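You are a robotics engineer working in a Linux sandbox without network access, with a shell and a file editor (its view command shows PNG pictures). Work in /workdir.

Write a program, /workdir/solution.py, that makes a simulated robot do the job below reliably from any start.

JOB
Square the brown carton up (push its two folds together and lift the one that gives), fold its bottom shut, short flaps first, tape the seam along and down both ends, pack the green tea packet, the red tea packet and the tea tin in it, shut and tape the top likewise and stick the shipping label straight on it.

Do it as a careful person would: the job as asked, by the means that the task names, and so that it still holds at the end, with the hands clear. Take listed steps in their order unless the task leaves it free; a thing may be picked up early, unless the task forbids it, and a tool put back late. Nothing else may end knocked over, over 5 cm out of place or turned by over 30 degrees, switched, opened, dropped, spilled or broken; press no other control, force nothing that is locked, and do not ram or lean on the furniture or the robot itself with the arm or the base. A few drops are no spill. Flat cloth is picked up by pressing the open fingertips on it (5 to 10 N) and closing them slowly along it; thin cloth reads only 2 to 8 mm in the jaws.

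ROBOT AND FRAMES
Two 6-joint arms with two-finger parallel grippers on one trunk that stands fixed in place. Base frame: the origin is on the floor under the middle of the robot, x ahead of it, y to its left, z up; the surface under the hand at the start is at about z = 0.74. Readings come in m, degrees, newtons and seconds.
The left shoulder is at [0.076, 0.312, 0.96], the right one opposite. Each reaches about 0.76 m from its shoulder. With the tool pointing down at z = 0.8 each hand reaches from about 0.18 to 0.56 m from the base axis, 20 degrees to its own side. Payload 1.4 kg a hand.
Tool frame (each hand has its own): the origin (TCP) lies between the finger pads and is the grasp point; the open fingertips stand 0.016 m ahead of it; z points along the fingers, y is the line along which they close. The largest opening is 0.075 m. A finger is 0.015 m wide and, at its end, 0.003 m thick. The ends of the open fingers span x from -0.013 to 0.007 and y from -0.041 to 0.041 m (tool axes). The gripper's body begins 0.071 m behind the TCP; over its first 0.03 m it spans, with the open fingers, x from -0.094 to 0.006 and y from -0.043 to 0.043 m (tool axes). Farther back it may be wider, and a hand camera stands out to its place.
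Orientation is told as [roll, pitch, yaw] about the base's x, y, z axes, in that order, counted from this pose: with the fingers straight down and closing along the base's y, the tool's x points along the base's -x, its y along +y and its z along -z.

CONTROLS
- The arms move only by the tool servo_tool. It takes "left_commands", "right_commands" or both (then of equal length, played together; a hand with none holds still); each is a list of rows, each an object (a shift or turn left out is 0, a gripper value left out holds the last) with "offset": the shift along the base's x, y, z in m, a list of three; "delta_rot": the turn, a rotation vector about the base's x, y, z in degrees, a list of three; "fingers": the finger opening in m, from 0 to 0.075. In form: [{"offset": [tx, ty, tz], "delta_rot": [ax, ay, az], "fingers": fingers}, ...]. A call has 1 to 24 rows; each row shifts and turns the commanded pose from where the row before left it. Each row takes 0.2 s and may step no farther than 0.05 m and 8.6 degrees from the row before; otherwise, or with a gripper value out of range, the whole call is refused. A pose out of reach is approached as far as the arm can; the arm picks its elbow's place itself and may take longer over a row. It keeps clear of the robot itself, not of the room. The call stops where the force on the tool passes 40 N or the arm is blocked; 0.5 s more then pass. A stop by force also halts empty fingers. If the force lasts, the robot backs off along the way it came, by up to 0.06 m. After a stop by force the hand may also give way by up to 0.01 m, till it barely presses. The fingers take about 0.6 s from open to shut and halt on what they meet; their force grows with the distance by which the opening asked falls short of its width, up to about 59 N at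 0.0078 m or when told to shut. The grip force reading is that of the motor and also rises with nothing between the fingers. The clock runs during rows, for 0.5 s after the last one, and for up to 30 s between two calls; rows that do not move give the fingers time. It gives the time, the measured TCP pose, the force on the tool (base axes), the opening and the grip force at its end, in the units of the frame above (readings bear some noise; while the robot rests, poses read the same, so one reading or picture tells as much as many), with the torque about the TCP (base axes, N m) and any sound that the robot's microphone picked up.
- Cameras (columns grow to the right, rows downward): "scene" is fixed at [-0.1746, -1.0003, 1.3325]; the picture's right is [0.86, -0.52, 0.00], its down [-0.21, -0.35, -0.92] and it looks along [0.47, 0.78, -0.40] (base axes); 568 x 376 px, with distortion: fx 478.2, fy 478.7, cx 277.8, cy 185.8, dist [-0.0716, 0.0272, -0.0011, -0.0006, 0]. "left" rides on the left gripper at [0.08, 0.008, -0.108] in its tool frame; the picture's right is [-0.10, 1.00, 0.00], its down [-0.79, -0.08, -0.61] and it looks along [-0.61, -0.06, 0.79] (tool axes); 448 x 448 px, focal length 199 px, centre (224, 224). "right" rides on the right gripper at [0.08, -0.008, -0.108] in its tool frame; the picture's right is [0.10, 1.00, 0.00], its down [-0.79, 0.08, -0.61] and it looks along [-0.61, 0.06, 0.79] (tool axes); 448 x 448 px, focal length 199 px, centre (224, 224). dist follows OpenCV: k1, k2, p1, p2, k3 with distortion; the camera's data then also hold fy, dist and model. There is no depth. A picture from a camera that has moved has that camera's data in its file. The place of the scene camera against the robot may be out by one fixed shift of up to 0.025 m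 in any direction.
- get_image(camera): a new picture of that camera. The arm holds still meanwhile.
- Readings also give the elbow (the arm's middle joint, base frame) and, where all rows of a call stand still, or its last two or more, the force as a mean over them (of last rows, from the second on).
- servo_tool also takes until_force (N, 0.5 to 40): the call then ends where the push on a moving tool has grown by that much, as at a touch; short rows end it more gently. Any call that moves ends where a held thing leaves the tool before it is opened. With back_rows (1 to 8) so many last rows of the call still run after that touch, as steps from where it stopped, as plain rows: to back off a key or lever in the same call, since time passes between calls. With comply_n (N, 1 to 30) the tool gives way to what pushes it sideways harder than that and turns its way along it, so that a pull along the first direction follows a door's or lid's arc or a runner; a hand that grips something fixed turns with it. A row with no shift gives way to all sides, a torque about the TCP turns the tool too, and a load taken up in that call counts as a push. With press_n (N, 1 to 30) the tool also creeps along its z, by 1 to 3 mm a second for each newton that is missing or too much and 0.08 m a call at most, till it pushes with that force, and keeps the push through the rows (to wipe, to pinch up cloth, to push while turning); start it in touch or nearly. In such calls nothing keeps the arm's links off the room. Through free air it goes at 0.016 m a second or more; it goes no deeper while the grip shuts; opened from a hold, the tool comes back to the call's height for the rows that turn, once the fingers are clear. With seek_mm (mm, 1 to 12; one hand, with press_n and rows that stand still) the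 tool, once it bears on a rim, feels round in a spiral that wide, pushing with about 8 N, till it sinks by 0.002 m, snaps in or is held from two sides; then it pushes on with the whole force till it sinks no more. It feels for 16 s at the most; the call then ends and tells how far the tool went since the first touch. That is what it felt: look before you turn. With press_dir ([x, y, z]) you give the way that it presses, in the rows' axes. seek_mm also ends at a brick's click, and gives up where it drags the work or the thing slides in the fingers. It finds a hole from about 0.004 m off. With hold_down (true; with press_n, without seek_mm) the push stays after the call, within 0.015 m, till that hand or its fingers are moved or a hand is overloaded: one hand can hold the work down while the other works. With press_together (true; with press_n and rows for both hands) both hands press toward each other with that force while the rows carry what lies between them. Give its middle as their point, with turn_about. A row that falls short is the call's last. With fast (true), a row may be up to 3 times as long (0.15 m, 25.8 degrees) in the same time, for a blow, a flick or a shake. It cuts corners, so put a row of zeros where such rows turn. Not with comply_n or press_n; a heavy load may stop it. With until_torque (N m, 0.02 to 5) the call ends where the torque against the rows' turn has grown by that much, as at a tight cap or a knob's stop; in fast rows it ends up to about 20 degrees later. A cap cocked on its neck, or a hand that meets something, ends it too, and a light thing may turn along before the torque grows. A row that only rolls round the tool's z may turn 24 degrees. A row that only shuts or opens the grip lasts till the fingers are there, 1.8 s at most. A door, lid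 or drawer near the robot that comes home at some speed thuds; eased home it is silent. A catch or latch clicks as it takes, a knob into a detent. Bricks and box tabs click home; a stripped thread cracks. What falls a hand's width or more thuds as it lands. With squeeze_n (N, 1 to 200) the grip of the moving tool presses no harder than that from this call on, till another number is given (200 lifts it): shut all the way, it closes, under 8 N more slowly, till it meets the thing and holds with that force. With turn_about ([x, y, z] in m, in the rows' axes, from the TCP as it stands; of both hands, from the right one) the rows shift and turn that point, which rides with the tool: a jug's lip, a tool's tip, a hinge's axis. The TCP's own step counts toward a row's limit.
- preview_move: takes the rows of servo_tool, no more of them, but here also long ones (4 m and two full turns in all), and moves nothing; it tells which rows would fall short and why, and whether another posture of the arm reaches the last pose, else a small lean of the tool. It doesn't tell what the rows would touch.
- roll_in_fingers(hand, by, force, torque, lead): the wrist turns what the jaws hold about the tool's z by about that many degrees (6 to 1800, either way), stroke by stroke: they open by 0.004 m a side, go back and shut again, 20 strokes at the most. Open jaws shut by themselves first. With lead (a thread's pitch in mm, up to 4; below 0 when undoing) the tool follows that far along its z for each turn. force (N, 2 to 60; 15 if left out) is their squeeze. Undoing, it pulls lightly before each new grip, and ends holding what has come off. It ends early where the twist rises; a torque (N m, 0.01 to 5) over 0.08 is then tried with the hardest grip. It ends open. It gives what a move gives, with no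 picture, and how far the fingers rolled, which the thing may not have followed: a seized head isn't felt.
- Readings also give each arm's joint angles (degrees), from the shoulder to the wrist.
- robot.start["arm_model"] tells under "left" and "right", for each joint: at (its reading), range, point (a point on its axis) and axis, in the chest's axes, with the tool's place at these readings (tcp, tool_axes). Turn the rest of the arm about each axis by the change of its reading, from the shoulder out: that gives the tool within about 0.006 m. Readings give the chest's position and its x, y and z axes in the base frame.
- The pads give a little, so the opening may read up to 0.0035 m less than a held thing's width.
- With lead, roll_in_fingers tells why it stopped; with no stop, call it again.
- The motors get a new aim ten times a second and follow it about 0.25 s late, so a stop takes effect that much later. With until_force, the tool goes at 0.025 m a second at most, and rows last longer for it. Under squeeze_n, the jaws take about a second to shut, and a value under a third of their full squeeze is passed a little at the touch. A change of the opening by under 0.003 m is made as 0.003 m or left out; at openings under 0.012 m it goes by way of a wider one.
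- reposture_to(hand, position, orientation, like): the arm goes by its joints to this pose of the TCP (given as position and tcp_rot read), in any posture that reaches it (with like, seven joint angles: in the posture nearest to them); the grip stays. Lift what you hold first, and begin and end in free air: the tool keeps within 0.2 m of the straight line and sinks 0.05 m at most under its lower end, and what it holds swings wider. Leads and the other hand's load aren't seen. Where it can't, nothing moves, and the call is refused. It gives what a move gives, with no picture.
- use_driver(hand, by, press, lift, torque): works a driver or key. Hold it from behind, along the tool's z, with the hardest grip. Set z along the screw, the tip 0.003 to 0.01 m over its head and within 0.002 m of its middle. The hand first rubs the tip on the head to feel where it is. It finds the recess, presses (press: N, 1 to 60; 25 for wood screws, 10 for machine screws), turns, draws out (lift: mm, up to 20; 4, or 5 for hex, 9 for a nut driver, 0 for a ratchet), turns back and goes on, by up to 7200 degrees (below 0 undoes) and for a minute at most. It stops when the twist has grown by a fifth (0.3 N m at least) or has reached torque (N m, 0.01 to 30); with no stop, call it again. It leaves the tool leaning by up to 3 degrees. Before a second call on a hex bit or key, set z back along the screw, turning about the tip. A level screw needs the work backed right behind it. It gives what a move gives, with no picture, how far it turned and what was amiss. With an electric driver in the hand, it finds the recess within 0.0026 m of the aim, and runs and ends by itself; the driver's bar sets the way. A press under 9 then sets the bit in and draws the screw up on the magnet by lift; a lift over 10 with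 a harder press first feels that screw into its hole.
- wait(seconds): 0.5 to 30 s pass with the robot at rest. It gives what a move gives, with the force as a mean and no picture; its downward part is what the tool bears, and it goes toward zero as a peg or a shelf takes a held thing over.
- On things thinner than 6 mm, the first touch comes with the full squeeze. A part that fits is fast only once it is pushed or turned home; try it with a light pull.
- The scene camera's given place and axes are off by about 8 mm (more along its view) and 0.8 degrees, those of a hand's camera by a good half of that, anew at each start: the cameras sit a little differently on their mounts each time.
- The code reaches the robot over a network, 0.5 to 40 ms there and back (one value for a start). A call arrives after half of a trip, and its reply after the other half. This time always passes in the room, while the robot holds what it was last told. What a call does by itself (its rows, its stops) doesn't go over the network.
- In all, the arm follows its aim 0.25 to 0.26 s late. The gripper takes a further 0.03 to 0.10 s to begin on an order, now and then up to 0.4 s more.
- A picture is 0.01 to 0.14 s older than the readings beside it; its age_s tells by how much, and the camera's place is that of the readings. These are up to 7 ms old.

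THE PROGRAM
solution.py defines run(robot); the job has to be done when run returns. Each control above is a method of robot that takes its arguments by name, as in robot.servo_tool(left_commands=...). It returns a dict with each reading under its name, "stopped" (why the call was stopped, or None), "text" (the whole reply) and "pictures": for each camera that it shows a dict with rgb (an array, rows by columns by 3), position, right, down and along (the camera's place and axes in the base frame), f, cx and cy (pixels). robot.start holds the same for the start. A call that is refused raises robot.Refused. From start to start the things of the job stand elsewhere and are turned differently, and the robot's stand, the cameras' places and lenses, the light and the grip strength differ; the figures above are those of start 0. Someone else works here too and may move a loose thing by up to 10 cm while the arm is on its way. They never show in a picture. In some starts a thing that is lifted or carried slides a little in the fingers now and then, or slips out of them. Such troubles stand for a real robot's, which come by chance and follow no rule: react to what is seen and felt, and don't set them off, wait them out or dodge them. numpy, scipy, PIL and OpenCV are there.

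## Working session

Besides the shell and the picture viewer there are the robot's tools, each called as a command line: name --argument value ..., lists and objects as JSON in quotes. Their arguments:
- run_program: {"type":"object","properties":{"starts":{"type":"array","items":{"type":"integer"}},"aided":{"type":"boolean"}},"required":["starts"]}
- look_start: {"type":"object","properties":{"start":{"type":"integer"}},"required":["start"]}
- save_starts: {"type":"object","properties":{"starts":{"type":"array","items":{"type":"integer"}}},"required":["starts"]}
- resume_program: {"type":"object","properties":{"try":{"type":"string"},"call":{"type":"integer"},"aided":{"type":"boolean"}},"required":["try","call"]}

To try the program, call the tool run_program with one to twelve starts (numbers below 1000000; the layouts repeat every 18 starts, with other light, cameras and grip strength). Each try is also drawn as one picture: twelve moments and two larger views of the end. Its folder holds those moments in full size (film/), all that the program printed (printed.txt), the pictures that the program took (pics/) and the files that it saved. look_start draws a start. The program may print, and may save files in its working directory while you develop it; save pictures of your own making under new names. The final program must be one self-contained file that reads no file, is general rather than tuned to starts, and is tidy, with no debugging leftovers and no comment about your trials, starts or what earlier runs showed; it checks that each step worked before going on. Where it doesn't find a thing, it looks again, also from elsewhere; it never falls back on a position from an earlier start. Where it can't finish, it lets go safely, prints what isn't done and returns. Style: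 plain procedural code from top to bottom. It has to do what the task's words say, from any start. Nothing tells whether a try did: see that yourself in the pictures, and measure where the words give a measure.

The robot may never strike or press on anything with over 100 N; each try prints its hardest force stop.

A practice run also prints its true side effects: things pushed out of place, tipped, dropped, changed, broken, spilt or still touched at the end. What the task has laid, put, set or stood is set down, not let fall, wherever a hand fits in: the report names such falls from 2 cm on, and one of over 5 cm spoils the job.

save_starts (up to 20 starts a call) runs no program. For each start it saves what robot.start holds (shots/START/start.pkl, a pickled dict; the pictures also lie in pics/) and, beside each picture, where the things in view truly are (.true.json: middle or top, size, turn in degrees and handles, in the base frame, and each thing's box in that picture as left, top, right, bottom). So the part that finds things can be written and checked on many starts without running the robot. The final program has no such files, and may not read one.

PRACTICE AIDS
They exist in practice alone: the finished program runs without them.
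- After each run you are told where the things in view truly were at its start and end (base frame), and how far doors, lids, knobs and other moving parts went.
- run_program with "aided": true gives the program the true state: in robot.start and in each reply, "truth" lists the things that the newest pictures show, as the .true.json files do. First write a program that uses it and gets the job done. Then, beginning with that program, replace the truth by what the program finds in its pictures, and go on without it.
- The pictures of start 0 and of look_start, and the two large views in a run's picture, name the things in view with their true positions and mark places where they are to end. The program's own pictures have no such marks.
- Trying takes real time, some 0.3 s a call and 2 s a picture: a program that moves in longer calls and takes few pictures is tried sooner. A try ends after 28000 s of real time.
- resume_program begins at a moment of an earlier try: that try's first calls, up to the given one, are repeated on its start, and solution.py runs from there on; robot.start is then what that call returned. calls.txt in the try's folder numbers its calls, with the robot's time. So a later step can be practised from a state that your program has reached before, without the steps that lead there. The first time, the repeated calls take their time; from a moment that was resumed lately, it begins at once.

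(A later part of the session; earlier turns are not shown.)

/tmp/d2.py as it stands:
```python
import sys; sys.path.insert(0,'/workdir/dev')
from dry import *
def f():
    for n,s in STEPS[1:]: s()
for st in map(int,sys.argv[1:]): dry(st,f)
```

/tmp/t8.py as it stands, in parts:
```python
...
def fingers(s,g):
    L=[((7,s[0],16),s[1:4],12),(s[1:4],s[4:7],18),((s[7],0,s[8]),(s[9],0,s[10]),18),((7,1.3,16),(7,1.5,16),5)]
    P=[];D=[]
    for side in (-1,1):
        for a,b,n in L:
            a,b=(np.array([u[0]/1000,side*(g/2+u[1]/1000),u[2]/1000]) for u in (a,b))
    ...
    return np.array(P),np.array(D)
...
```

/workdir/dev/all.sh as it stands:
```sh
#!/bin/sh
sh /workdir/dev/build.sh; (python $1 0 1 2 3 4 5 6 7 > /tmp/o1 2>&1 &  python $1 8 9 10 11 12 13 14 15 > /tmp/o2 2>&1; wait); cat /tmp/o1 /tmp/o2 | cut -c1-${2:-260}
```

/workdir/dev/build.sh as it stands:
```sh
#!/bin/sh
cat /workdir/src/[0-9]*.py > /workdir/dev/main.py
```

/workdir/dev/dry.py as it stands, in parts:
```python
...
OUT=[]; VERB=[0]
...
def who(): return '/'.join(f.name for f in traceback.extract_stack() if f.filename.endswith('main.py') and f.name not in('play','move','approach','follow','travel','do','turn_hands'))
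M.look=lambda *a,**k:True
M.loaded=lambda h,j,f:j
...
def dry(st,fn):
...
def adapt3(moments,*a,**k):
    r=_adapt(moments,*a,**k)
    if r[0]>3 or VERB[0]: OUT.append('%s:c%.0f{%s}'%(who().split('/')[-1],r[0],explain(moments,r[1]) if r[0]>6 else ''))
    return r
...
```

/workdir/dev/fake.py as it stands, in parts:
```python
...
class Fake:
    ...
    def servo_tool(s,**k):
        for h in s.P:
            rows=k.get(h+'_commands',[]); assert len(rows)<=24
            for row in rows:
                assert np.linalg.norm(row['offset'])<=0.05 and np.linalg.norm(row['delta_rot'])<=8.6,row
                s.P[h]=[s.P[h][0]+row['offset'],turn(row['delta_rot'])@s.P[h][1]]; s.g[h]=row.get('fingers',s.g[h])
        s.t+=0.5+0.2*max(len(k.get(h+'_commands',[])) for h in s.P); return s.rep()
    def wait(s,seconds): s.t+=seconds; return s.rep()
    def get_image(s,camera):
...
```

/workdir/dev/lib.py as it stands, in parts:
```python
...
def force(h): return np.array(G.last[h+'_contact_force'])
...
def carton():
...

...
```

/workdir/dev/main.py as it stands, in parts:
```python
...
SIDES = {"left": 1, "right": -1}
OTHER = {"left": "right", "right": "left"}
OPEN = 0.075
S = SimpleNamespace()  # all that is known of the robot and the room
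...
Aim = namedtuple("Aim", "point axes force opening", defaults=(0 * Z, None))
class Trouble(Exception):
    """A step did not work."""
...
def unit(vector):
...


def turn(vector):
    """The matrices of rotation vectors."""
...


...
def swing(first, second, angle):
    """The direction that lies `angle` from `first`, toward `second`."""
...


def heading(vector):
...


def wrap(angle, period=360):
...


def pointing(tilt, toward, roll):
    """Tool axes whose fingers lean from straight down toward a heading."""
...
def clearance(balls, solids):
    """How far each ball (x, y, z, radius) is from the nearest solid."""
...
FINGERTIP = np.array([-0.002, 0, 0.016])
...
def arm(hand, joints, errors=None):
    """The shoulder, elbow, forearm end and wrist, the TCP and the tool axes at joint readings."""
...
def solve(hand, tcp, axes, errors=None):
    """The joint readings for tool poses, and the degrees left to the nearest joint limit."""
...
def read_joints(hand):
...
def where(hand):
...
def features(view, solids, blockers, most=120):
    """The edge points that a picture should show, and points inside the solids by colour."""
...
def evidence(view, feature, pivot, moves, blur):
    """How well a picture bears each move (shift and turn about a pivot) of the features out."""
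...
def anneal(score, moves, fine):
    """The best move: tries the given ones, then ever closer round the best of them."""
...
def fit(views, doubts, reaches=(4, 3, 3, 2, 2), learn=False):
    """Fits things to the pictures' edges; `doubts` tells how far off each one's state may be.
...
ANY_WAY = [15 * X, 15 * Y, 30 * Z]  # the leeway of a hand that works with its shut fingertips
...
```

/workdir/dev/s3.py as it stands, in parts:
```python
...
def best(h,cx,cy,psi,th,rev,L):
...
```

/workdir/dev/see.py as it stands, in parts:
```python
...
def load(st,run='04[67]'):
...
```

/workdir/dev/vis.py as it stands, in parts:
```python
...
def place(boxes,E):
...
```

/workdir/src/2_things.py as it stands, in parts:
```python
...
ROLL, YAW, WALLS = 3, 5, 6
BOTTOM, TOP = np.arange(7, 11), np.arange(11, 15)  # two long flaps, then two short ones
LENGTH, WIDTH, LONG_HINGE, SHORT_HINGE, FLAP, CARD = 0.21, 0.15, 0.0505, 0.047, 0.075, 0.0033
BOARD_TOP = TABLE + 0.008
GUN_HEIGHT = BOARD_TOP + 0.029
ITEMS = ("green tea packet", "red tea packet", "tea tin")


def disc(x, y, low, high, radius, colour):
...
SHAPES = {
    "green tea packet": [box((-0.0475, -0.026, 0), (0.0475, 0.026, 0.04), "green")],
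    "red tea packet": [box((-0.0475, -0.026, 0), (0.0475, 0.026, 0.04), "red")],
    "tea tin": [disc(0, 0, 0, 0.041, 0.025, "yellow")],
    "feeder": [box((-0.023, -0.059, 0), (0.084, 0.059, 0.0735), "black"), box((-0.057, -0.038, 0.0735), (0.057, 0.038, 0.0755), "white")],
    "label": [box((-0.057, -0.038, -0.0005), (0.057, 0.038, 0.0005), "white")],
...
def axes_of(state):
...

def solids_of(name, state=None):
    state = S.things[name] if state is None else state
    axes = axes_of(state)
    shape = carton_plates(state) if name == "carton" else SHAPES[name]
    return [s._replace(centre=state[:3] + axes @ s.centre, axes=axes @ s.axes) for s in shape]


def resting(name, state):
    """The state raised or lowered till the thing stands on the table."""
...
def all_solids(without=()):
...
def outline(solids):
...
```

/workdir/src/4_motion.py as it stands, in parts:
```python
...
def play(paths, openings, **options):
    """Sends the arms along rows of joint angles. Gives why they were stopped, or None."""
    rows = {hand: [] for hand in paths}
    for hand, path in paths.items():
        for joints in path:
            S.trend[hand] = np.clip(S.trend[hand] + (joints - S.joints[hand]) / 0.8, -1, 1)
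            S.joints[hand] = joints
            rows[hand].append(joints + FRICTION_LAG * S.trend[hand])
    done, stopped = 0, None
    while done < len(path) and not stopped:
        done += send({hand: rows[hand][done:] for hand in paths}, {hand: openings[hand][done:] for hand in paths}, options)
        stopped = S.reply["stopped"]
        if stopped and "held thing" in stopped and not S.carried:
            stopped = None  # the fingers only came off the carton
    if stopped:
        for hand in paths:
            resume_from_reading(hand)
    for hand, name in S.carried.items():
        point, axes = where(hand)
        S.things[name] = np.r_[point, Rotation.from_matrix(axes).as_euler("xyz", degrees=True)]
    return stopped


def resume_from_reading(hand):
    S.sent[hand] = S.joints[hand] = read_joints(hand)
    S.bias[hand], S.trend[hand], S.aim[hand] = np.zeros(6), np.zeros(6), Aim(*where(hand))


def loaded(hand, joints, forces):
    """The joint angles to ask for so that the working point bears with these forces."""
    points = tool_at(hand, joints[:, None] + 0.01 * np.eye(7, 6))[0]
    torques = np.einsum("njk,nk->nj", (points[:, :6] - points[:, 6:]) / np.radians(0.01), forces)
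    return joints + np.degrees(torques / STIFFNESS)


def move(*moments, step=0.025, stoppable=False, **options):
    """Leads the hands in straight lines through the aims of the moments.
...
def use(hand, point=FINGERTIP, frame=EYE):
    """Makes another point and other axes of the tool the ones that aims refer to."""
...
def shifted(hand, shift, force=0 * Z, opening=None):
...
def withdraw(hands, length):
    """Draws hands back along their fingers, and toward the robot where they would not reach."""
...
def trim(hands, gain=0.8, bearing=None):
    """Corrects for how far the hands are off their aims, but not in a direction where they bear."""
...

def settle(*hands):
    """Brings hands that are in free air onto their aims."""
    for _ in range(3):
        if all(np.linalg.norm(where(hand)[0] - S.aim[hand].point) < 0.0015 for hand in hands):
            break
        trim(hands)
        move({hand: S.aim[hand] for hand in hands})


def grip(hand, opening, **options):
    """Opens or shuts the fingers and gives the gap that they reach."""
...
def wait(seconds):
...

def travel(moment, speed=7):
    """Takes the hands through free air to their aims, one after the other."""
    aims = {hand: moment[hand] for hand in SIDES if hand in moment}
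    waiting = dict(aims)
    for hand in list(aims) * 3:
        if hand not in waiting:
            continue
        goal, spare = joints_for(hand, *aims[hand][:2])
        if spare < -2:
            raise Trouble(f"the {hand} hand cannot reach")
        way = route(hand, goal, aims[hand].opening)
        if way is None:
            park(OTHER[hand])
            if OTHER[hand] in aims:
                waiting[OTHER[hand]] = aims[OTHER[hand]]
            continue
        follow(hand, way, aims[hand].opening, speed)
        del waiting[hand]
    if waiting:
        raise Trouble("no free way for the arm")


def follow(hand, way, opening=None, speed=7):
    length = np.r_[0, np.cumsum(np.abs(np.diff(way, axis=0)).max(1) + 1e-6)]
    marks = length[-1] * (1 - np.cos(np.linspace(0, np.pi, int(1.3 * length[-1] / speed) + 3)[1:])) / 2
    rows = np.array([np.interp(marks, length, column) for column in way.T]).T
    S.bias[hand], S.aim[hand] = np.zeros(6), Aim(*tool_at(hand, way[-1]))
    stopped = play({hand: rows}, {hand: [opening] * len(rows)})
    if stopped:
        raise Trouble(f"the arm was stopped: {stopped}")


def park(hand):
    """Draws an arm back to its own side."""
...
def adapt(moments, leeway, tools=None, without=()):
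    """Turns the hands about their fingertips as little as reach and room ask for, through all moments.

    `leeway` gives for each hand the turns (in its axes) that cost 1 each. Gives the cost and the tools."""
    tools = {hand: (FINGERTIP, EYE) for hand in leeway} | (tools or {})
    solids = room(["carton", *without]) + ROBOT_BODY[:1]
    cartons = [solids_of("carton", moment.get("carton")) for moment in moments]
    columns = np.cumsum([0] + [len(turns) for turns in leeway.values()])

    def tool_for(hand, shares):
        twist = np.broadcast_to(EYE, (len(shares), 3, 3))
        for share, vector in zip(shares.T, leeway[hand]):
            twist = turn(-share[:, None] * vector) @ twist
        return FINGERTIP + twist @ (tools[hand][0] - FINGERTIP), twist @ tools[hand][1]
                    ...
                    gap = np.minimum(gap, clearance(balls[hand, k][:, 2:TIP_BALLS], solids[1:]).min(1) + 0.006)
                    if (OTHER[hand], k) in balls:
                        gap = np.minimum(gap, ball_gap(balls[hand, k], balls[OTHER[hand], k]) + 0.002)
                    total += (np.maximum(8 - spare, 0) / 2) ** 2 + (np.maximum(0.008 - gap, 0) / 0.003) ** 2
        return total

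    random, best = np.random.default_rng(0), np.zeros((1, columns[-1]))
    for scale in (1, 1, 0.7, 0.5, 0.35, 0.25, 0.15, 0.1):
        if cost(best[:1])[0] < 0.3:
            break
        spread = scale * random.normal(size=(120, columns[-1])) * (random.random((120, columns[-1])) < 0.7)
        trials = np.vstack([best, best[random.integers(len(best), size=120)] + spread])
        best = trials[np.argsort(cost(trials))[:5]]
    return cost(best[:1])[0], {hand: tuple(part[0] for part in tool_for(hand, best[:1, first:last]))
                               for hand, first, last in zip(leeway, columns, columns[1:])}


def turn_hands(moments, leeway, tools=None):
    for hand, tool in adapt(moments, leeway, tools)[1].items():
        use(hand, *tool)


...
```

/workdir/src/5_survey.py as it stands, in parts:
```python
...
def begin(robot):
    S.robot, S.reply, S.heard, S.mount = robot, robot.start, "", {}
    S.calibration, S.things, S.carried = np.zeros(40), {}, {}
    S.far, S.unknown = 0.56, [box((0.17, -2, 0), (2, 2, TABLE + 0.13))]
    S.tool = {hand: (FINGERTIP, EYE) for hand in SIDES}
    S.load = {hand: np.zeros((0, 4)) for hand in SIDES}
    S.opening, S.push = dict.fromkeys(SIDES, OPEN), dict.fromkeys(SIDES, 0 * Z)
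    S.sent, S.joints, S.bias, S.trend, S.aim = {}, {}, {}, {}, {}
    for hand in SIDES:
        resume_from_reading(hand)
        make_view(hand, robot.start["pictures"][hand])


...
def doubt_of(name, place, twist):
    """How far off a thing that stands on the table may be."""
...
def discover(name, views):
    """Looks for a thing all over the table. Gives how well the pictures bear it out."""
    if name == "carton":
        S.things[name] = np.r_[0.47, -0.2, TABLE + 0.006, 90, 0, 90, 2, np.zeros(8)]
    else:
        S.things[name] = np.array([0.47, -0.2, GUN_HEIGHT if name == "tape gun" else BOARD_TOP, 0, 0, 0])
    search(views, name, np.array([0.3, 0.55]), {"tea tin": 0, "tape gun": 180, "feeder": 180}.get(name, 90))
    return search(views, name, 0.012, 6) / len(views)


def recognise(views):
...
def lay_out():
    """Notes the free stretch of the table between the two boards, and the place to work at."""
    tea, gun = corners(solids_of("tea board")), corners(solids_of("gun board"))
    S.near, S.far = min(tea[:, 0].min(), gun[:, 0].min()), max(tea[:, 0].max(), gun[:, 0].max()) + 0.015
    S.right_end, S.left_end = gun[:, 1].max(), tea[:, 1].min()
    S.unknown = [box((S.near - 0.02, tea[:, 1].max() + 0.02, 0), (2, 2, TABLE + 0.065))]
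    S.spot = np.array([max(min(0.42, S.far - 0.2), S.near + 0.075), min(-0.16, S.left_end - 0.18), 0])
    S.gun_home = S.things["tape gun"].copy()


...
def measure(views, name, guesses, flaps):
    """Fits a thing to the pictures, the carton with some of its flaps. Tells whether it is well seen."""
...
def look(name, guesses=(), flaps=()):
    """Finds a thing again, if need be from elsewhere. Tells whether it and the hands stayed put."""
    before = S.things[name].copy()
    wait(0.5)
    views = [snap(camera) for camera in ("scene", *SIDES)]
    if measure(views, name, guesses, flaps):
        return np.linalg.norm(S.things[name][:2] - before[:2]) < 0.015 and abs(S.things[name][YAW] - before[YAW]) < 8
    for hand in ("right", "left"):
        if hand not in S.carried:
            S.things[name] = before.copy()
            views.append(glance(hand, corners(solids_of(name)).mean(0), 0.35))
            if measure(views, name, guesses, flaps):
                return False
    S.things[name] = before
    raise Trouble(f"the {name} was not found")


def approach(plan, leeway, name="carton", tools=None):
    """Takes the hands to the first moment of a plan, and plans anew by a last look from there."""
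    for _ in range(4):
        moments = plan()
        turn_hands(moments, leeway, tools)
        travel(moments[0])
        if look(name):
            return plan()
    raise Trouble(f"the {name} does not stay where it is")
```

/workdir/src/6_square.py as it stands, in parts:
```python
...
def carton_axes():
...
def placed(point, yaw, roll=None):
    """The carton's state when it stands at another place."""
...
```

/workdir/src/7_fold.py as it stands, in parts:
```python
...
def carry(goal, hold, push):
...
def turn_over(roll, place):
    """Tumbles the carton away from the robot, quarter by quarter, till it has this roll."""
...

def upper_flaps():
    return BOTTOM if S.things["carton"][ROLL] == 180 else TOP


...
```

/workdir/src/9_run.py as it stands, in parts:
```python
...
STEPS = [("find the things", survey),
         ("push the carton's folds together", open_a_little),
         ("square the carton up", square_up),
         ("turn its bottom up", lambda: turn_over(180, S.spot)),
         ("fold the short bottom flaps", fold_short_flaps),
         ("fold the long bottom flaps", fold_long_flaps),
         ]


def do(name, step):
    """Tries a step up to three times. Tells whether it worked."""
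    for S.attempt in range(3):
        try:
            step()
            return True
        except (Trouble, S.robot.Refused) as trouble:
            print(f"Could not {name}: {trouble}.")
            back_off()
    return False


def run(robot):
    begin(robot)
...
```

```bash
cd /workdir && python - <<'E'
p='src/7_fold.py'; s=open(p).read()
a=s.index('def upper_flaps():')
s=s[:a]+'''def bring(place, yaw):
    """Shifts the standing carton to a place and a turn, unless it is there."""
    for _ in range(4):
        look("carton")
        state = S.things["carton"]
        if np.all(np.abs(state[[0, 1, YAW]] - [*place[:2], yaw]) < [0.018, 0.018, 6]):
            return
        carry(placed(place, yaw), 0.02 * Z @ axes_of(state), 4 if state[ROLL] == 180 else 6)
    raise Trouble("the carton does not go to its place")


def upper_flaps():
    return BOTTOM if S.things["carton"][ROLL] == 180 else TOP


def with_flaps(flaps, angle):
    state = S.things["carton"].copy()
    state[flaps] = angle
    return state


def folding(long, angle, reach, gap=0, push=0):
    """Each hand's shut fingertips are on one of a pair of upper flaps."""
    centre, along, across = carton_axes()
    moment = dict(carton=with_flaps(upper_flaps()[:2] if long else upper_flaps()[2:], angle))
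    for hand, side in SIDES.items():
        if long:
            out, hinge = -side * across, LONG_HINGE * Z - side * (WIDTH / 2 * across - 0.003 * along)
            axes = turn(-25 * along) @ pointing(50, heading(-side * along), -side * 30)
        else:
            out, hinge = side * along, SHORT_HINGE * Z + side * LENGTH / 2 * along
            axes = turn(-20 * along) @ pointing(32, heading(-side * along), -side * 10)
        normal = swing(out, Z, angle)
        moment[hand] = Aim(centre + hinge + reach * swing(Z, -out, angle) + (0.0045 + gap) * normal, axes, -push * normal, 0)
    return moment


def fold(plan, leeway, seconds):
    """Folds a pair of flaps by a plan, holds them at the deepest and lets them rise again.

    Gives False, with the hands clear, where a flap did not follow."""
    _, beside, *moments = approach(plan, dict.fromkeys(SIDES, leeway))
    deepest = np.argmax([moment["carton"][upper_flaps()].sum() for moment in moments])
    move(beside)
    settle(*SIDES)
    for k, moment in enumerate(moments[:deepest + 1]):
        move(moment, step=0.012)
        if max(map(lag, SIDES)) > 0.022:
            S.bias = {hand: 0.3 * bias for hand, bias in S.bias.items()}
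            move(*moments[k::-1], beside, moments[-1], step=0.012)
            return False
        trim(SIDES, 0.6)
    for _ in range(2):
        move(moments[deepest])
        trim(SIDES, 0.6, Z if moment["left"].force[2] < -5.5 else None)
    wait(seconds)
    S.bias = {hand: 0.5 * bias for hand, bias in S.bias.items()}
    move(*moments[deepest + 1:], step=0.012)
    return True


def fold_short_flaps():
    """Folds the short flaps on into the carton and holds them, so that they spring back to level."""
    def plan():
        return ([folding(False, 0, 0.075, 0.05), folding(False, 0, 0.058, 0.015)]
                + [folding(False, angle, 0.056, push=min(1 + angle / 12, 4.5)) for angle in range(0, 129, 16)]
                + [folding(False, angle, 0.05, push=push) for angle, push in ((110, 2), (90, 0), (70, 0))]
                + [folding(False, 60, 0.05, 0.02), folding(False, 0, 0.11, 0.02)])

    if S.attempt:
        bring(S.spot, 90)
    flaps = upper_flaps()[2:]
    folded = fold(plan, [15 * X, 6 * Y, 30 * Z], 60)
    S.things["carton"][flaps] = 88
    look("carton", flaps=flaps)
    if not folded or S.things["carton"][flaps].min() < 65:
        raise Trouble("a short flap stands up again")
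    S.things["carton"][flaps] = 88


def fold_long_flaps():
    """Folds the long flaps down and holds them, so that they spring back only half way."""
    def plan():
        return ([folding(True, 0, 0.11, 0.03), folding(True, 0, 0.06, 0.015)]
                + [folding(True, angle, np.interp(angle, [50, 90], [0.06, 0.052]), push=min(1.5 + angle / 10, 6))
                   for angle in (0, 12, 24, 36, 48, 60, 72, 84, 91)]
                + [folding(True, angle, 0.055, push=2) for angle in (70, 50, 30)] + [folding(True, 20, 0.055, 0.02), folding(True, 0, 0.11, 0.03)])

    flaps = upper_flaps()[:2]
    if S.attempt:
        look("carton", flaps=flaps)
        if S.things["carton"][flaps].max() < 15:
            fold_short_flaps()
    folded = fold(plan, ANY_WAY, 20)
    look("carton", [with_flaps(flaps, 53 * folded)], flaps)
    if not folded or S.things["carton"][flaps].min() < 42:
        raise Trouble("a long flap stands up again")


'''
open(p,'w').write(s)

p='src/4_motion.py'; s=open(p).read()
s=s.replace('''        stopped = S.reply["stopped"]
        if stopped and "held thing" in stopped and not S.carried:
            stopped = None  # the fingers only came off the carton
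    if stopped:
        for hand in paths:
            resume_from_reading(hand)
    for hand, name in S.carried.items():
        point, axes = where(hand)
        S.things[name] = np.r_[point, Rotation.from_matrix(axes).as_euler("xyz", degrees=True)]
    return stopped
''','''        stopped = S.reply["stopped"]
        check_grips()
        if stopped and "held thing" in stopped:
            stopped = None  # the fingers only came off the carton
    if stopped:
        for hand in paths:
            resume_from_reading(hand)
    return stopped


def check_grips():
    """Notes where the carried things are now. One that has slipped out lies below that place."""
    for hand, name in list(S.carried.items()):
        S.things[name] = state_of(*where(hand))
        if S.reply[hand + "_finger_gap"] < GRIPPED[name] - 0.01:
            S.things[name][2:5] = GUN_HEIGHT if name == "tape gun" else BOARD_TOP, 0, 0
            forget_load(hand)
            raise Trouble(f"the {name} slipped out of the fingers")


def forget_load(hand):
    S.carried.pop(hand, None)
    S.load[hand] = np.zeros((0, 4))
''')
s=s.replace('''def settle(*hands):
    """Brings hands that are in free air onto their aims."""
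    for _ in range(3):
        if all(np.linalg.norm(where(hand)[0] - S.aim[hand].point) < 0.0015 for hand in hands):
            break
        trim(hands)
        move({hand: S.aim[hand] for hand in hands})
''','''def lag(hand):
    return np.linalg.norm(where(hand)[0] - S.aim[hand].point)


def settle(*hands):
    """Brings hands that are in free air onto their aims."""
    for _ in range(3):
        if max(map(lag, hands)) < 0.0015:
            break
        trim(hands)
        move({hand: S.aim[hand] for hand in hands})


def creep(hand, aim, stride=0.02):
    """Leads a hand straight to its aim in short strides, and gives up where something is in the way."""
    start, way = S.aim[hand].point, aim.point - S.aim[hand].point
    count = int(np.linalg.norm(way) / stride) + 1
    for share in np.arange(1, count + 1) / count:
        move({hand: aim._replace(point=start + share * way, force=aim.force * (share == 1))}, step=0.01)
        if (S.aim[hand].point - where(hand)[0]) @ unit(way) > 0.012:
            raise Trouble(f"something is in the {hand} hand's way")
        trim([hand], 0.7, unit(way))
''')
s=s.replace('''    tools = {hand: (FINGERTIP, EYE) for hand in leeway} | (tools or {})
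''','''    tools = {hand: S.tool[hand] if hand in S.carried else (FINGERTIP, EYE) for hand in leeway} | (tools or {})
''')
s=s.replace('''        if cost(best[:1])[0] < 0.3:
''','''        if not columns[-1] or cost(best[:1])[0] < 0.3:
''')
s=s.replace('''def turn_hands(moments, leeway, tools=None):
    for hand, tool in adapt(moments, leeway, tools)[1].items():''','''def turn_hands(moments, leeway, tools=None, without=()):
    for hand, tool in adapt(moments, leeway, tools, without)[1].items():''')
s=s.replace('''        follow(hand, way, aims[hand].opening, speed)
''','''        follow(hand, way, aims[hand].opening)
''').replace('def travel(moment, speed=7):','def travel(moment):').replace('''def follow(hand, way, opening=None, speed=7):
''','''def follow(hand, way, opening=None):
    speed = 5 if hand in S.carried else 7
''')
open(p,'w').write(s)

p='src/2_things.py'; s=open(p).read()
s=s.replace('''ITEMS = ("green tea packet", "red tea packet", "tea tin")
''','''ITEMS = ("green tea packet", "red tea packet", "tea tin")
GRIPPED = {"green tea packet": 0.051, "red tea packet": 0.051, "tea tin": 0.049, "tape gun": 0.021, "label": 0}  # the fingers' gap
''')
s=s.replace('''def solids_of(''','''def state_of(point, axes):
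    return np.r_[point, Rotation.from_matrix(axes).as_euler("xyz", degrees=True)]


def solids_of(''')
open(p,'w').write(s)

p='src/5_survey.py'; s=open(p).read()
s=s.replace('''min(-0.16, S.left_end - 0.18), 0])
    S.gun_home = S.things["tape gun"].copy()
''','''min(-0.16, S.left_end - 0.145), 0])
''')
s=s.replace('''    S.calibration, S.things, S.carried = np.zeros(40), {}, {}
''','''    S.calibration, S.things, S.carried, S.gun_turn = np.zeros(40), {}, {}, 0
''')
s=s.replace('''    if name == "carton":
        doubt[[2, WALLS]] = 0.002, 3
    landmarks = {other: doubt_of(other, 0.0007, 0.3) for other in S.things if other not in S.carried.values()}
    found, unsure = fit(views, landmarks | {name: doubt})
    if name == "carton":
        S.things[name] = resting(name, S.things[name])
    return found[name] > 0.3 and unsure[name][:2].max() < 0.002
''','''    doubt[2] = 0.002
    if name == "carton":
        doubt[WALLS] = 3
    found, unsure = fit(views, landmarks() | {name: doubt})
    if name == "carton":
        S.things[name] = resting(name, S.things[name])
    return found[name] > 0.3 and unsure[name][:2].max() < 0.002


def landmarks():
    return {name: doubt_of(name, 0.0007, 0.3) for name in S.things if name not in S.carried.values()}


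def measure_grip(views, hand):
    """Fits a carried thing to the pictures, and notes how it lies in the fingers."""
    name = S.carried[hand]
    state, (_, tcp, tool) = S.things[name], arm(hand, read_joints(hand))
    shown = [(view, features(view, solids_of(name), all_solids([name]))) for view in views]
    spread = np.array([0.005, 0.002, 0.005, 2, 6, 2]) * np.kron(np.eye(2), tool)

    def score(moves, blur):
        unlikely = (np.linalg.solve(spread, moves.T) ** 2).sum(0)
        return sum(evidence(view, feature, tcp, moves, blur) for view, feature in shown) - 0.01 * unlikely

    slip = anneal(score, np.random.default_rng(0).normal(size=(1500, 6)) @ spread.T, np.array([0.001] * 3 + [0.5] * 3))[0]
    S.things[name] = state_of(tcp + slip[:3] + turn(slip[3:]) @ (state[:3] - tcp), turn(slip[3:]) @ axes_of(state))
    found, _ = fit(views, landmarks() | {name: np.array([0.004] * 3 + [1.5] * 3)})
    if found[name] > 0.3:
        use(hand, (S.things[name][:3] - tcp) @ tool, tool.T @ axes_of(S.things[name]))
    S.things[name] = state_of(*where(hand))
''')
s=s.replace('''    if measure(views, name, guesses, flaps):
        return np.linalg''','''    if measure(views, name, guesses, flaps):
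        for hand in S.carried:
            if S.carried[hand] != "label":
                measure_grip(views, hand)
        return np.linalg''')
s=s.replace('''        turn_hands(moments, leeway, tools)
''','''        turn_hands(moments, leeway, tools, [name] if name in GRIPPED else [])
''')
open(p,'w').write(s)

open('src/8a_tape.py','w').write('''# ---------------------------------------------------------------- taking and setting down

def gripping(tip, axes):
    """The tool of a hand whose fingertips and axes are these, in the axes of the thing it holds."""
    return FINGERTIP - axes.T @ tip, axes.T


def over(state, rise=0, opening=None, press=0):
    return Aim(state[:3] + rise * Z, axes_of(state), -press * Z, opening)


def hold(hand, name, squeeze, sag=0):
    """Shuts the fingers on a thing, whose axes are the hand's working axes."""
    grip(hand, 0, squeeze_n=squeeze)
    if abs(grip(hand, 0) - GRIPPED[name]) > 0.005:
        grip(hand, GRIPPED[name] + 0.022, squeeze_n=200)
        raise Trouble(f"the fingers missed the {name}")
    point, frame = S.tool[hand]
    rims = outline(SHAPES[name])[0][::5]
    rims[:, 2] -= sag * (rims[:, 0] - rims[:, 0].min())
    S.carried[hand], S.load[hand] = name, np.c_[point + rims @ frame.T, np.full(len(rims), 0.004)]


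def let_go(hand, opening):
    forget_load(hand)
    grip(hand, opening, squeeze_n=200)


def take(hand, name, tool, leeway, squeeze, yaw=0):
    """Grips a thing from above. With a yaw it takes a thing that looks the same turned by that much."""
    def plan():
        state = S.things[name] + yaw * np.eye(6)[YAW]
        return [{hand: over(state, rise, min(GRIPPED[name] + 0.035, OPEN))} for rise in (0.1, 0.04, 0)]

    _, near, down = approach(plan, {hand: leeway}, name, {hand: tool})
    move(near)
    settle(hand)
    creep(hand, down[hand])
    hold(hand, name, squeeze)


# ---------------------------------------------------------------- taping

HANDLE = np.array([-0.185, 0.036, -0.0205])
TO_TURN = gripping(HANDLE, pointing(25, 0, 0))
TO_TAPE = gripping(HANDLE, pointing(22, 0, 180))
TAPING_YAW = 128


def swivelled(state, angle):
    """The tape gun's state when it is turned about its middle."""
    arm_of_turn = axes_of(state) @ [-0.12, 0.048, 0]
    return state + np.r_[arm_of_turn - turn(angle * Z) @ arm_of_turn, 0, 0, angle]


def swivel_gun(angle):
    take("right", "tape gun", TO_TURN, [8 * Y], 200)
    start = S.things["tape gun"].copy()
    move(*[dict(right=over(swivelled(start, share * angle), 0.012)) for share in (0, 0.25, 0.5, 0.75, 1)], step=0.008)
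    move(dict(right=over(swivelled(start, angle), press=2)), step=0.005)
    S.gun_turn += angle
    let_go("right", 0.056)
    move(dict(right=shifted("right", 0.09 * Z)))


def fetch_gun():
    """Takes the tape gun. Where the wrist can't turn far enough for that, it turns the gun first."""
    for _ in range(3):
        if "right" in S.carried:
            return
        look("tape gun")
        angles = np.arange(0, 90, 4)
        costs = [adapt([dict(right=over(swivelled(S.things["tape gun"], angle), rise, 0.056)) for rise in (0, 0.1)],
                       {"right": []}, {"right": TO_TAPE}, ["tape gun"])[0] for angle in angles]
        angle = angles[np.argmin(costs + angles / 10)]
        if costs[0] > min(costs) + 6:
            swivel_gun(angle)
        else:
            take("right", "tape gun", TO_TAPE, [2 * Y], 200)
            S.gun_place = S.things["tape gun"].copy()
            move(dict(right=shifted("right", 0.1 * Z)), step=0.012)
    raise Trouble("the tape gun can't be taken")


def return_gun():
    if "right" in S.carried:
        _, near, down = approach(lambda: [dict(right=over(S.gun_place, rise)) for rise in (0.1, 0.03, 0)], {"right": []}, "gun board")
        move(near, step=0.012)
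        settle("right")
        creep("right", down["right"]._replace(force=-3 * Z), 0.016)
        let_go("right", 0.056)
        move(dict(right=shifted("right", 0.1 * Z)))
    look("tape gun")


def turn_gun_back():
    if S.gun_turn:
        swivel_gun(-S.gun_turn)
        look("tape gun")


def rolling(place, height, tilt, push=0, press=0):
    """The gun's roller is in the seam's plane, so far along and above the carton's middle."""
    centre, along, across = carton_axes()
    axes = np.array([swing(-along, -Z, tilt), swing(Z, -along, tilt), -across]).T
    return Aim(centre + place * along + height * Z, axes, push * along - press * Z)


def straddling(rise, press=0):
    """Each finger of the open left hand holds a long flap down."""
    centre, along, _ = carton_axes()
    return Aim(centre + 0.065 * along + (0.054 + rise) * Z, pointing(45, heading(-along), 0), -press * Z, OPEN)


def pinning(rise, press=0):
    """The shut left fingertips hold the carton down beside the tape's way."""
    centre, along, across = carton_axes()
    return Aim(centre + 0.06 * along + 0.056 * across + (0.054 + rise) * Z, pointing(52, heading(along) + 131, -70), -press * Z, 0)


# The roller's way: place, height, the gun's tilt, the push along the carton and the push down.
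UP_THE_END = [(-0.12, 0, 85, 2), (-0.12, 0, 85, 5), (-0.12, 0.02, 85, 7), (-0.12, 0.04, 85, 5), (-0.12, 0.054, 82, 2)]
FIRST_HALF = [(-0.118, 0.064, 85), (-0.105, 0.064, 82, 0, 3), (-0.08, 0.064, 75, 0, 7), (-0.05, 0.064, 75, 0, 7), (-0.02, 0.064, 75, 0, 7)]
SECOND_HALF = [(0.01, 0.064, 65, 0, 7), (0.04, 0.064, 55, 0, 7), (0.07, 0.064, 45, 0, 7), (0.095, 0.064, 40, 0, 7),
               (0.106, 0.064, 37, 0, 3), (0.116, 0.06, 35)]
DOWN_THE_END = [(0.118, 0.048, 35, -2), (0.118, 0.036, 35, -5), (0.118, 0.022, 35, -5), (0.118, 0.008, 35, -5), (0.118, -0.004, 35, -5)]
CUTTING = [(0.118, -0.004, tilt, -4) for tilt in (43, 51, 57)]
AWAY = [(0.14, 0.015, 55), (0.18, 0.025, 55), (0.19, 0.11, 55)]


def roll_tape(way, bearing):
    for stage in way:
        move(dict(right=rolling(*stage)), step=0.007)
        trim(["right"], 0.7, bearing)


def tape_seam():
    """Holds the long flaps down and runs the tape up one end, along the seam and down the other end."""
    def first_plan():
        shut = with_flaps(upper_flaps(), 90)
        return ([dict(right=rolling(-0.2, 0.12, 60), left=straddling(0.1))]
                + [dict(right=rolling(*stage), left=straddling(0), carton=shut) for stage in (UP_THE_END[0], FIRST_HALF[-1])])

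    if "right" not in S.carried:
        bring(S.spot, TAPING_YAW)
        fetch_gun()
    approach(first_plan, {"right": [], "left": [5 * X, 12 * Y, 8 * Z]})
    along = carton_axes()[1]
    move(dict(left=straddling(0.05)))
    settle("left")
    for rise, press in ((0.02, 4), (0, 8), (0, 11)):
        move(dict(left=straddling(rise, press)), step=0.01)
        trim(["left"], 0.7, Z)
    S.things["carton"][upper_flaps()] = 90

    move(dict(right=rolling(-0.2, 0.05, 80)), dict(right=rolling(-0.15, 0, 85)), step=0.015)
    settle("right")
    S.heard = ""
    roll_tape(UP_THE_END, along)
    roll_tape(FIRST_HALF, Z)
    if "rip" not in S.heard:
        raise Trouble("the tape did not take")

    move(dict(left=straddling(0.02)), dict(left=shifted("left", 0.01 * along + 0.06 * Z, opening=0)), step=0.012)
    turn_hands([dict(left=pinning(0), right=rolling(*stage)) for stage in SECOND_HALF[::2] + CUTTING], {"left": ANY_WAY, "right": []})
    move(dict(left=pinning(0.05)), dict(left=pinning(0.02)))
    settle("left")
    move(dict(left=pinning(0, 12)), step=0.01)
    roll_tape(SECOND_HALF, Z)
    roll_tape(DOWN_THE_END, along)
    S.heard = ""
    for stage in CUTTING:
        if "snap" not in S.heard:
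            roll_tape([stage], along)
    move(*[dict(right=rolling(*stage)) for stage in AWAY[:2]], step=0.008)
    if "snap" not in S.heard:
        raise Trouble("the tape was not cut")
    move(dict(left=pinning(0.03)), step=0.012)
    withdraw(["left"], 0.06)
    park("left")
    move(dict(right=rolling(*AWAY[-1])))


def check_seam():
    look("carton", flaps=upper_flaps()[:2])
    if S.things["carton"][upper_flaps()[:2]].min() < 75:
        raise Trouble("the tape does not hold the flaps")
    S.things["carton"][upper_flaps()] = 90


''')

open('src/8b_pack.py','w').write('''# ---------------------------------------------------------------- packing

def in_carton(name):
    centre, along, across = carton_axes()
    offset = S.things[name][:3] - centre
    return abs(offset @ along) < LENGTH / 2 and abs(offset @ across) < WIDTH / 2


def lowering(hand, name, side):
    """The moments of setting a thing into the carton's end that is far from the hand, at one side."""
    centre, along, across = carton_axes()
    far = -SIDES[hand] * along
    spot = centre + (0.066 if name == "tea tin" else 0.05) * far + side * 0.031 * across - (SHORT_HINGE - CARD / 2) * Z
    state = np.r_[spot, 0, 0, heading(far)]
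    return [{hand: over(state, rise)} for rise in (0.21, 0.11, 0.05, 0)]


def way_in(hand, name, side, yaw):
    """The cost and the tool of taking a thing with a hand and setting it in at one side."""
    tool = gripping(np.array([0 if name == "tea tin" else 0.016, 0, 0.016]), pointing(30, 0, 0))
    state, moments = S.things[name] + yaw * np.eye(6)[YAW], lowering(hand, name, side)
    moments = [{hand: over(state, 0.1, OPEN)}, {hand: over(state)}, {hand: over(state, 0.2, 0.056)}] + moments
    if solve(hand, state[:3], axes_of(state) @ tool[1].T)[1] < -25 or not slot_is_free(name, moments[-1][hand]):
        return np.inf, tool
    cost, tools = adapt(moments, {hand: [10 * Y]}, {hand: tool}, [name])
    return cost, tools[hand]


def slot_is_free(name, aim):
    points = outline(solids_of(name, state_of(aim.point, aim.axes)))[0]
    return clearance(np.c_[points, np.zeros(len(points))], [s for other in ITEMS if other != name for s in solids_of(other)]).min() > 0.003


def pack(name):
    if name not in S.carried.values():
        bring(S.spot, 90)
        look(name)
        if in_carton(name):
            return
        choices = [(hand, side, yaw) for hand in SIDES for side in (-1, 1) for yaw in range(0, 360, 30 if name == "tea tin" else 180)]
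        (cost, tool), (hand, S.side, yaw) = min(((way_in(hand, name, side, yaw), (hand, side, yaw)) for hand, side, yaw in choices),
                                                key=lambda pair: pair[0][0])
        if cost == np.inf:
            raise Trouble(f"there is no way in for the {name}")
        park(OTHER[hand])
        take(hand, name, tool, [], 15, yaw)
        move({hand: shifted(hand, 0.08 * Z)}, step=0.012)
    hand = next(iter(S.carried))
    above, *_, down = approach(lambda: lowering(hand, name, S.side), {hand: []})
    move(above)
    settle(hand)
    creep(hand, down[hand]._replace(force=-2 * Z))
    let_go(hand, GRIPPED[name] + 0.009)
    creep(hand, above[hand], 0.05)
    look(name)
    if not in_carton(name):
        raise Trouble(f"the {name} is not in the carton")


# ---------------------------------------------------------------- labelling

def peeling(back, rise, opening=None):
    """The label is so far back from and above its place on the feeder."""
    state = S.things["feeder"]
    return dict(left=Aim(state[:3] + axes_of(state) @ [-back, 0, 0.073 + rise], axes_of(state), 0 * Z, opening))


def label_place(flip):
    centre, along, across = carton_axes()
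    return np.r_[centre + 0.03 * across + (LONG_HINGE + CARD) * Z, 0, 0, heading(along) + flip]


def laying(flip, ahead, rise, opening=None):
    """The label's held end is so far ahead of and above its place on the carton."""
    aim = over(label_place(flip), rise, opening)
    return dict(left=aim._replace(point=aim.point + ahead * aim.axes[:, 0]))


def dabbing(flip, x, y, rise, press=0):
    state = label_place(flip)
    return dict(right=Aim(state[:3] + axes_of(state) @ [x, y, rise], pointing(30, S.things["carton"][YAW] - 73, 0), -press * Z, 0))


def fetch_label():
    def plan():
        return [peeling(0.06, 0.03, 0.03), peeling(0.04, 0, 0.03), peeling(0, 0, 0.03), peeling(0.08, 0.04, 0), peeling(0.11, 0.12)]

    look("feeder")
    choices = [(flip, gripping(np.array([-0.043, 0, 0]), pointing(66, 0, roll))) for roll in (90, -90) for flip in (0, 180)]
    (_, tools), S.flip = min(((adapt(plan() + [laying(flip, 0.018, 0.11), laying(flip, 0, 0.015)], {"left": [4 * X]}, {"left": tool}), flip)
                              for flip, tool in choices), key=lambda pair: pair[0][0])
    _, before, at, *away = approach(plan, {"left": []}, "feeder", tools)
    move(before)
    settle("left")
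    creep("left", at["left"])
    S.things["label"] = state_of(*at["left"][:2])
    hold("left", "label", 200, 0.7)
    move(away[0], step=0.004)
    move(away[1], step=0.01)


def stick_label():
    """Lays the label's free end down, presses it while the left hand lets go, and dabs the rest on."""
    def plan():
        return [laying(S.flip, 0.018, 0.11) | dabbing(S.flip, 0.1, 0, 0.1), laying(S.flip, 0, 0.015) | dabbing(S.flip, 0.02, 0, 0)]

    if "label" not in S.things:
        fetch_label()
    if "left" in S.carried:
        approach(plan, {"left": [], "right": ANY_WAY})
        move(laying(S.flip, 0.018, 0.085), step=0.01)
        settle("left")
        move(*[laying(S.flip, *stage) for stage in ((0.018, 0.065), (0.015, 0.05), (0.008, 0.035), (0.003, 0.022), (0, 0.014))], step=0.005)
        move(dabbing(S.flip, 0.025, 0, 0.025))
        settle("right")
        move(dabbing(S.flip, 0.02, 0, 0, 8), step=0.006)
        let_go("left", 0.012)
        S.things["label"] = label_place(S.flip)
        move(laying(S.flip, -0.048, 0.024), step=0.004)
        move(laying(S.flip, -0.1, 0.08), step=0.01)
        park("left")
        move(dabbing(S.flip, 0.02, 0, 0.015), step=0.008)
        for x, y in ((0.043, 0.024), (0.043, -0.024), (0, -0.024), (0, 0.024), (-0.043, 0.024), (-0.043, -0.024)):
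            move(dabbing(S.flip, x, y, 0.012))
            move(dabbing(S.flip, x, y, 0, 6), dabbing(S.flip, x, y, 0, 6), dabbing(S.flip, x, y, 0.012), step=0.006)
        move(dabbing(S.flip, 0, 0, 0.1))
    look("label")
    miss = S.things["label"] - label_place(S.flip)
    if np.linalg.norm(miss[:3]) > 0.025 or abs(wrap(miss[YAW], 180)) > 6:
        raise Trouble("the label is not straight on the carton")


''')
p='src/9_run.py'; s=open(p).read()
a=s.index('         ("fold the short bottom'); b=s.index('def do(')
s=s[:a]+'''         ("fold the short bottom flaps", fold_short_flaps),
         ("fold the long bottom flaps", fold_long_flaps),
         ("tape the bottom", tape_seam),
         ("put the tape gun down", return_gun),
         ("make the bottom hold", check_seam),
         ("turn the carton upright", lambda: turn_over(360, S.spot)),
         *[(f"pack the {name}", lambda name=name: pack(name)) for name in ITEMS],
         ("fold the short top flaps", fold_short_flaps),
         ("fold the long top flaps", fold_long_flaps),
         ("tape the top", tape_seam),
         ("put the tape gun down", return_gun),
         ("turn the tape gun as it lay", turn_gun_back),
         ("make the top hold", check_seam),
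         ("stick the label on", stick_label),
         ("draw the hands back", lambda: [park(hand) for hand in SIDES])]


'''+s[b:]
open(p,'w').write(s)
E
python - <<'E'
p='/workdir/dev/fake.py'; s=open(p).read()
s=s.replace("s.g[h]=row.get('fingers',s.g[h])","s.g[h]=row.get('fingers',s.g[h])\n                if s.g[h]==0 and h in s.w: s.g[h]=s.w[h]\n                elif s.g[h]>s.w.get(h,1): del s.w[h]").replace("s.P={}","s.P={}; s.w={}")
open(p,'w').write(s)
p='/workdir/dev/dry.py'; s=open(p).read()
s=s.replace("M.look=lambda *a,**k:True","""def look2(name,guesses=(),flaps=()):
    if len(guesses)==1: S.things[name]=guesses[0].copy()
    return True
M.look=look2
_hold=M.hold
def hold2(hand,name,*a):
    S.robot.w[hand]=GRIPPED[name]; return _hold(hand,name,*a)
M.hold=hold2""")
s=s.replace("    if r[0]>3 or VERB[0]: OUT.append('%s:c%.0f{%s}'","    if (r[0]>3 or VERB[0]) and 'turn_hands' in [f.name for f in traceback.extract_stack()]: OUT.append('%s:c%.0f{%s}'")
open(p,'w').write(s)
open('/tmp/d2.py','w').write('''import sys; sys.path.insert(0,'/workdir/dev')
from dry import *
import os
A,B=map(int,os.environ.get('K','1,99').split(','))
def f():
    if A>2: S.things['carton'][WALLS]=90; S.things['carton']=placed(S.spot,89,90 if A==3 else 180 if A<10 else 360)
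    if A>4: S.things['carton'][BOTTOM[2:]]=88
    if A>5: S.things['carton'][BOTTOM[:2]]=53 if A==6 else 90
    if A in(7,8,9): S.things['carton'][YAW]=128
    if A>12:
        for n in ITEMS: S.things[n][:2]=S.spot[:2]
    if A>13: S.things['carton'][TOP[2:]]=88
    if A>14: S.things['carton'][TOP[:2]]=53 if A==15 else 90
    if A>15: S.things['carton'][YAW]=128
    S.things['carton']=resting('carton',S.things['carton'])
    for k,(n,s) in enumerate(STEPS):
        if A<=k<=B: OUT.append('#%d'%k); s()
for st in map(int,sys.argv[1:]): dry(st,f)
''')
E
sh dev/build.sh; K=3,99 python /tmp/d2.py 0 2>&1 | cut -c1-1500
```

```text
0 spot [ 420. -160.] 34s sim 778s #3 #4 #5 #6 #7 #8 #9 #10 take:c32{2l:room-9(b7)} creep:l[sp15 room-8 arm492] grip:l[sp15 room-8 arm492] pack:c92{0l:sp4(j2) 1l:carton-5(b21) 2l:carton-5(b21) 3l:carton-5(b21),arm-carton-14} #11 pack:c18{2r:carton-1(b15) 3r:carton-1(b15),arm-carton2} #12 pack:c18{2r:carton-1(b14) 3r:carton-1(b14),arm-carton-0} #13 #14 #15 #16 #17 #18 #19 #20
```

```bash
cd /workdir && python - <<'E'
p='src/8b_pack.py'; s=open(p).read()
s=s.replace('''    """The moments of setting a thing into the carton's end that is far from the hand, at one side."""
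    centre, along, across = carton_axes()
    far = -SIDES[hand] * along
    spot = centre + (0.066 if name == "tea tin" else 0.05) * far + side * 0.031 * across - (SHORT_HINGE - CARD / 2) * Z
    state = np.r_[spot, 0, 0, heading(far)]
''','''    """The moments of setting a thing into the carton's end that is far from the hand, so far to one side."""
    centre, along, across = carton_axes()
    far = -SIDES[hand] * along
    spot = centre + (0.068 if name == "tea tin" else 0.05) * far + side * across - (SHORT_HINGE - CARD / 2) * Z
    state = np.r_[spot, 0, 0, heading(far + (name == "tea tin") * 7 * side * across)]
''')
s=s.replace('''        choices = [(hand, side, yaw) for hand in SIDES for side in (-1, 1) for yaw in range(0, 360, 30 if name == "tea tin" else 180)]
''','''        sides, yaws = ((-0.042, -0.035, 0.035, 0.042), range(0, 360, 30)) if name == "tea tin" else ((-0.022, 0.022), (0, 180))
        choices = [(hand, side, yaw) for hand in SIDES for side in sides for yaw in yaws]
''')
s=s.replace("over(state, 0.1, OPEN)","over(state, 0.1, 0.07)")
open(p,'w').write(s)
p='src/8a_tape.py'; s=open(p).read()
s=s.replace("min(GRIPPED[name] + 0.035, OPEN)","min(GRIPPED[name] + 0.035, 0.07)").replace("bring(S.spot, TAPING_YAW)","bring([S.spot[0], min(S.spot[1], -0.16)], TAPING_YAW)")
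open(p,'w').write(s)
p='src/5_survey.py'; s=open(p).read()
s=s.replace("tea[:, 1].max() + 0.02, 0)","tea[:, 1].max() + 0.045, 0)").replace("min(-0.16, S.left_end - 0.145), 0])","S.left_end - 0.145, 0])")
open(p,'w').write(s)
E
time K=3,12 sh dev/all.sh /tmp/d2.py 520 | sed 's/#[0-9]* \(#\)/\1/g; s/#[0-9]* \(#\)/\1/g;s/#[0-9]* \(#\)/\1/g'
```

```text
0 spot [420. -96.] 31s sim 443s #10 pack:c21{1l:carton0(b21) 2l:carton0(b21) 3l:carton0(b21)} #12 pack:c22{3r:green -5(b21),carton-1(b11)} creep:r[sp44 room-5 arm404] grip:r[sp44 room-5 arm408]
1 spot [ 420. -197.] 39s sim 462s #10 pack:c24{1r:carton-0(b21) 2r:carton-0(b21) 3r:carton-0(b21),arm-carton4} #11 take:c6{} grip:l[sp40 room-1 arm262] pack:c235{0l:sp0(j2) 1l:carton-6(b21) 2l:carton-6(b21),arm-carton0 3l:green -1(b21),carton-16(b18),arm-carton-32,room-1(b21)} pack:l[sp0 room79 arm100] settle:l[sp0 room165 arm101] creep:l[sp35 room-0 arm193] grip:l[sp35 room-1 arm216] creep:l[sp34 room-1 arm182] #12 park:l[sp1 room165 arm104] pack:c23{3r:red te-6(b21),carton-0(b11)} creep:r[sp2
2 spot [420. -93.] 33s sim 444s #10 pack:c23{1l:carton-0(b21) 2l:carton-0(b21) 3l:carton-0(b21)} #12 pack:c22{3r:green -5(b21),carton-1(b10)} creep:r[sp59 room-4 arm407] grip:r[sp59 room-4 arm411]
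3 spot [ 420. -186.] 37s sim 458s #10 pack:c22{1r:carton-0(b21) 2r:carton-0(b21) 3r:carton-0(b21)} #11 pack:c161{1l:carton-6(b21) 2l:carton-6(b21) 3l:green -25(b21),carton-7(b18),arm-carton-21} creep:l[sp38 room0 arm179] grip:l[sp39 room-24 arm218] creep:l[sp38 room-24 arm184] #12 pack:c22{3r:red te-5(b21),carton-0(b10)} creep:r[sp52 room-3 arm487] grip:r[sp52 room-3 arm487]
4 spot [ 480. -297.] 10s sim 156s #4 fold:c49{9l:carton4(b7) 10l:carton-7(b7) 15r:sp5(j3)} #6 carry:c92{2r:carton-1(b7) 3r:carton-1(b7) 4r:carton-1(b7) 5r:carton-1(b7) 6r:carton-1(b7) 7r:carton-1(b7) 8r:carton-1(b7) 9r:carton-1(b7) 11r:sp3(j3)} take:c462{0r:sp-16(j5) 1r:sp-16(j5) 2r:sp-16(j5),tape g3(b11)} TROUBLE the right hand cannot reach @f:17/tape_seam:1655/fetch_gun:1588/take:1544/approach:1165/travel:857
5 spot [ 420. -103.] 30s sim 444s #10 pack:c19{1l:carton1(b21) 2l:carton0(b21) 3l:carton0(b21)} #12 pack:c22{3r:green -5(b21),carton-1(b10)} creep:r[sp57 room-3 arm416] grip:r[sp57 room-3 arm420]
6 spot [ 420. -246.] 6s sim 225s #6 carry:c5{} TROUBLE the left hand cannot reach @f:17/tape_seam:1675/move:734
7 spot [ 370. -141.] 29s sim 457s #10 take:c332{2r:room-2(b21)} creep:r[sp33 room-0 arm89] grip:r[sp33 room-0 arm90] pack:c118{1r:carton-6(b21) 2r:carton-6(b21),arm-carton-3 3r:carton-18(b18),arm-carton-15,room-3(b21)} creep:r[sp32 room-3 arm471] grip:r[sp32 room-3 arm481] #11 take:c215{} pack:c20{0l:sp4(j2) 1l:carton1(b21) 2l:carton1(b21) 3l:carton1(b21)} #12 pack:c22{3r:red te-6(b21),carton-1(b11)} creep:r[sp45 room-4 arm422] grip:r[sp45 room-4 arm424]
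8 spot [ 420. -103.] 30s sim 442s #10 pack:c28{1l:carton-1(b21) 2l:carton-1(b21) 3l:carton-1(b21),arm-carton4} #12 pack:c22{3r:green -5(b21),carton-1(b11)} creep:r[sp46 room-5 arm408] grip:r[sp46 room-5 arm412]
9 spot [ 425. -229.] 7s sim 169s #6 carry:c4{} TROUBLE the right hand cannot reach @f:17/tape_seam:1655/fetch_gun:1586/swivel_gun:1572/move:734
10 spot [ 412. -166.] 36s sim 447s #10 take:c36{} pack:c72{1l:carton-5(b21) 2l:carton-5(b21) 3l:carton-5(b21),arm-carton-9} #11 pack:c5{} #12 pack:c22{3r:green -5(b21),carton-1(b10)} creep:r[sp55 room-4 arm466] grip:r[sp55 room-4 arm470]
11 spot [ 424. -148.] 30s sim 447s #10 pack:c55{1l:carton-4(b21) 2l:carton-4(b21) 3l:carton-4(b21),arm-carton-5} #12 pack:c22{3r:green -5(b21),carton-1(b10)} creep:r[sp53 room-3 arm449] grip:r[sp53 room-3 arm453]
12 spot [ 420. -195.] 36s sim 459s #10 take:c19{} #11 take:c48{} pack:c182{0l:sp1(j2) 1l:carton-6(b21) 2l:carton-6(b21) 3l:green -1(b21),carton-11(b18),arm-carton-26} pack:l[sp-1 room90 arm92] creep:l[sp35 room-0 arm184] grip:l[sp35 room-1 arm208] creep:l[sp35 room-0 arm174] #12 pack:c22{3r:red te-5(b21),carton-1(b11)} creep:r[sp27 room-4 arm490] grip:r[sp27 room-4 arm490]
13 spot [ 382. -191.] 36s sim 460s #10 take:c73{} #11 take:c283{} pack:c161{1l:carton-6(b21) 2l:carton-6(b21) 3l:green -25(b21),carton-9(b18),arm-carton-25} creep:l[sp48 room-17 arm187] grip:l[sp48 room-24 arm211] creep:l[sp48 room-24 arm177] #12 pack:c22{3r:red te-6(b21),carton-1(b10)} creep:r[sp51 room-4 arm488] grip:r[sp51 room-4 arm491]
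14 spot [ 439. -161.] 26s sim 450s #10 pack:c96{0l:sp3(j2) 1l:carton-6(b21) 2l:carton-6(b21) 3l:carton-6(b21),arm-carton-13} #12 pack:c22{3r:green -5(b21),carton-1(b11)} creep:r[sp32 room-5 arm464] grip:r[sp32 room-5 arm468]
15 spot [ 420. -143.] 30s sim 448s #10 take:c95{} pack:c49{1l:carton-4(b21) 2l:carton-4(b21) 3l:carton-4(b21),arm-carton-3} #11 pack:c5{} #12 pack:c22{3r:green -5(b21),carton-1(b11)} creep:r[sp40 room-4 arm441] grip:r[sp40 room-4 arm445]
real	3m51.470s
user	7m19.928s
sys	0m3.073s
```

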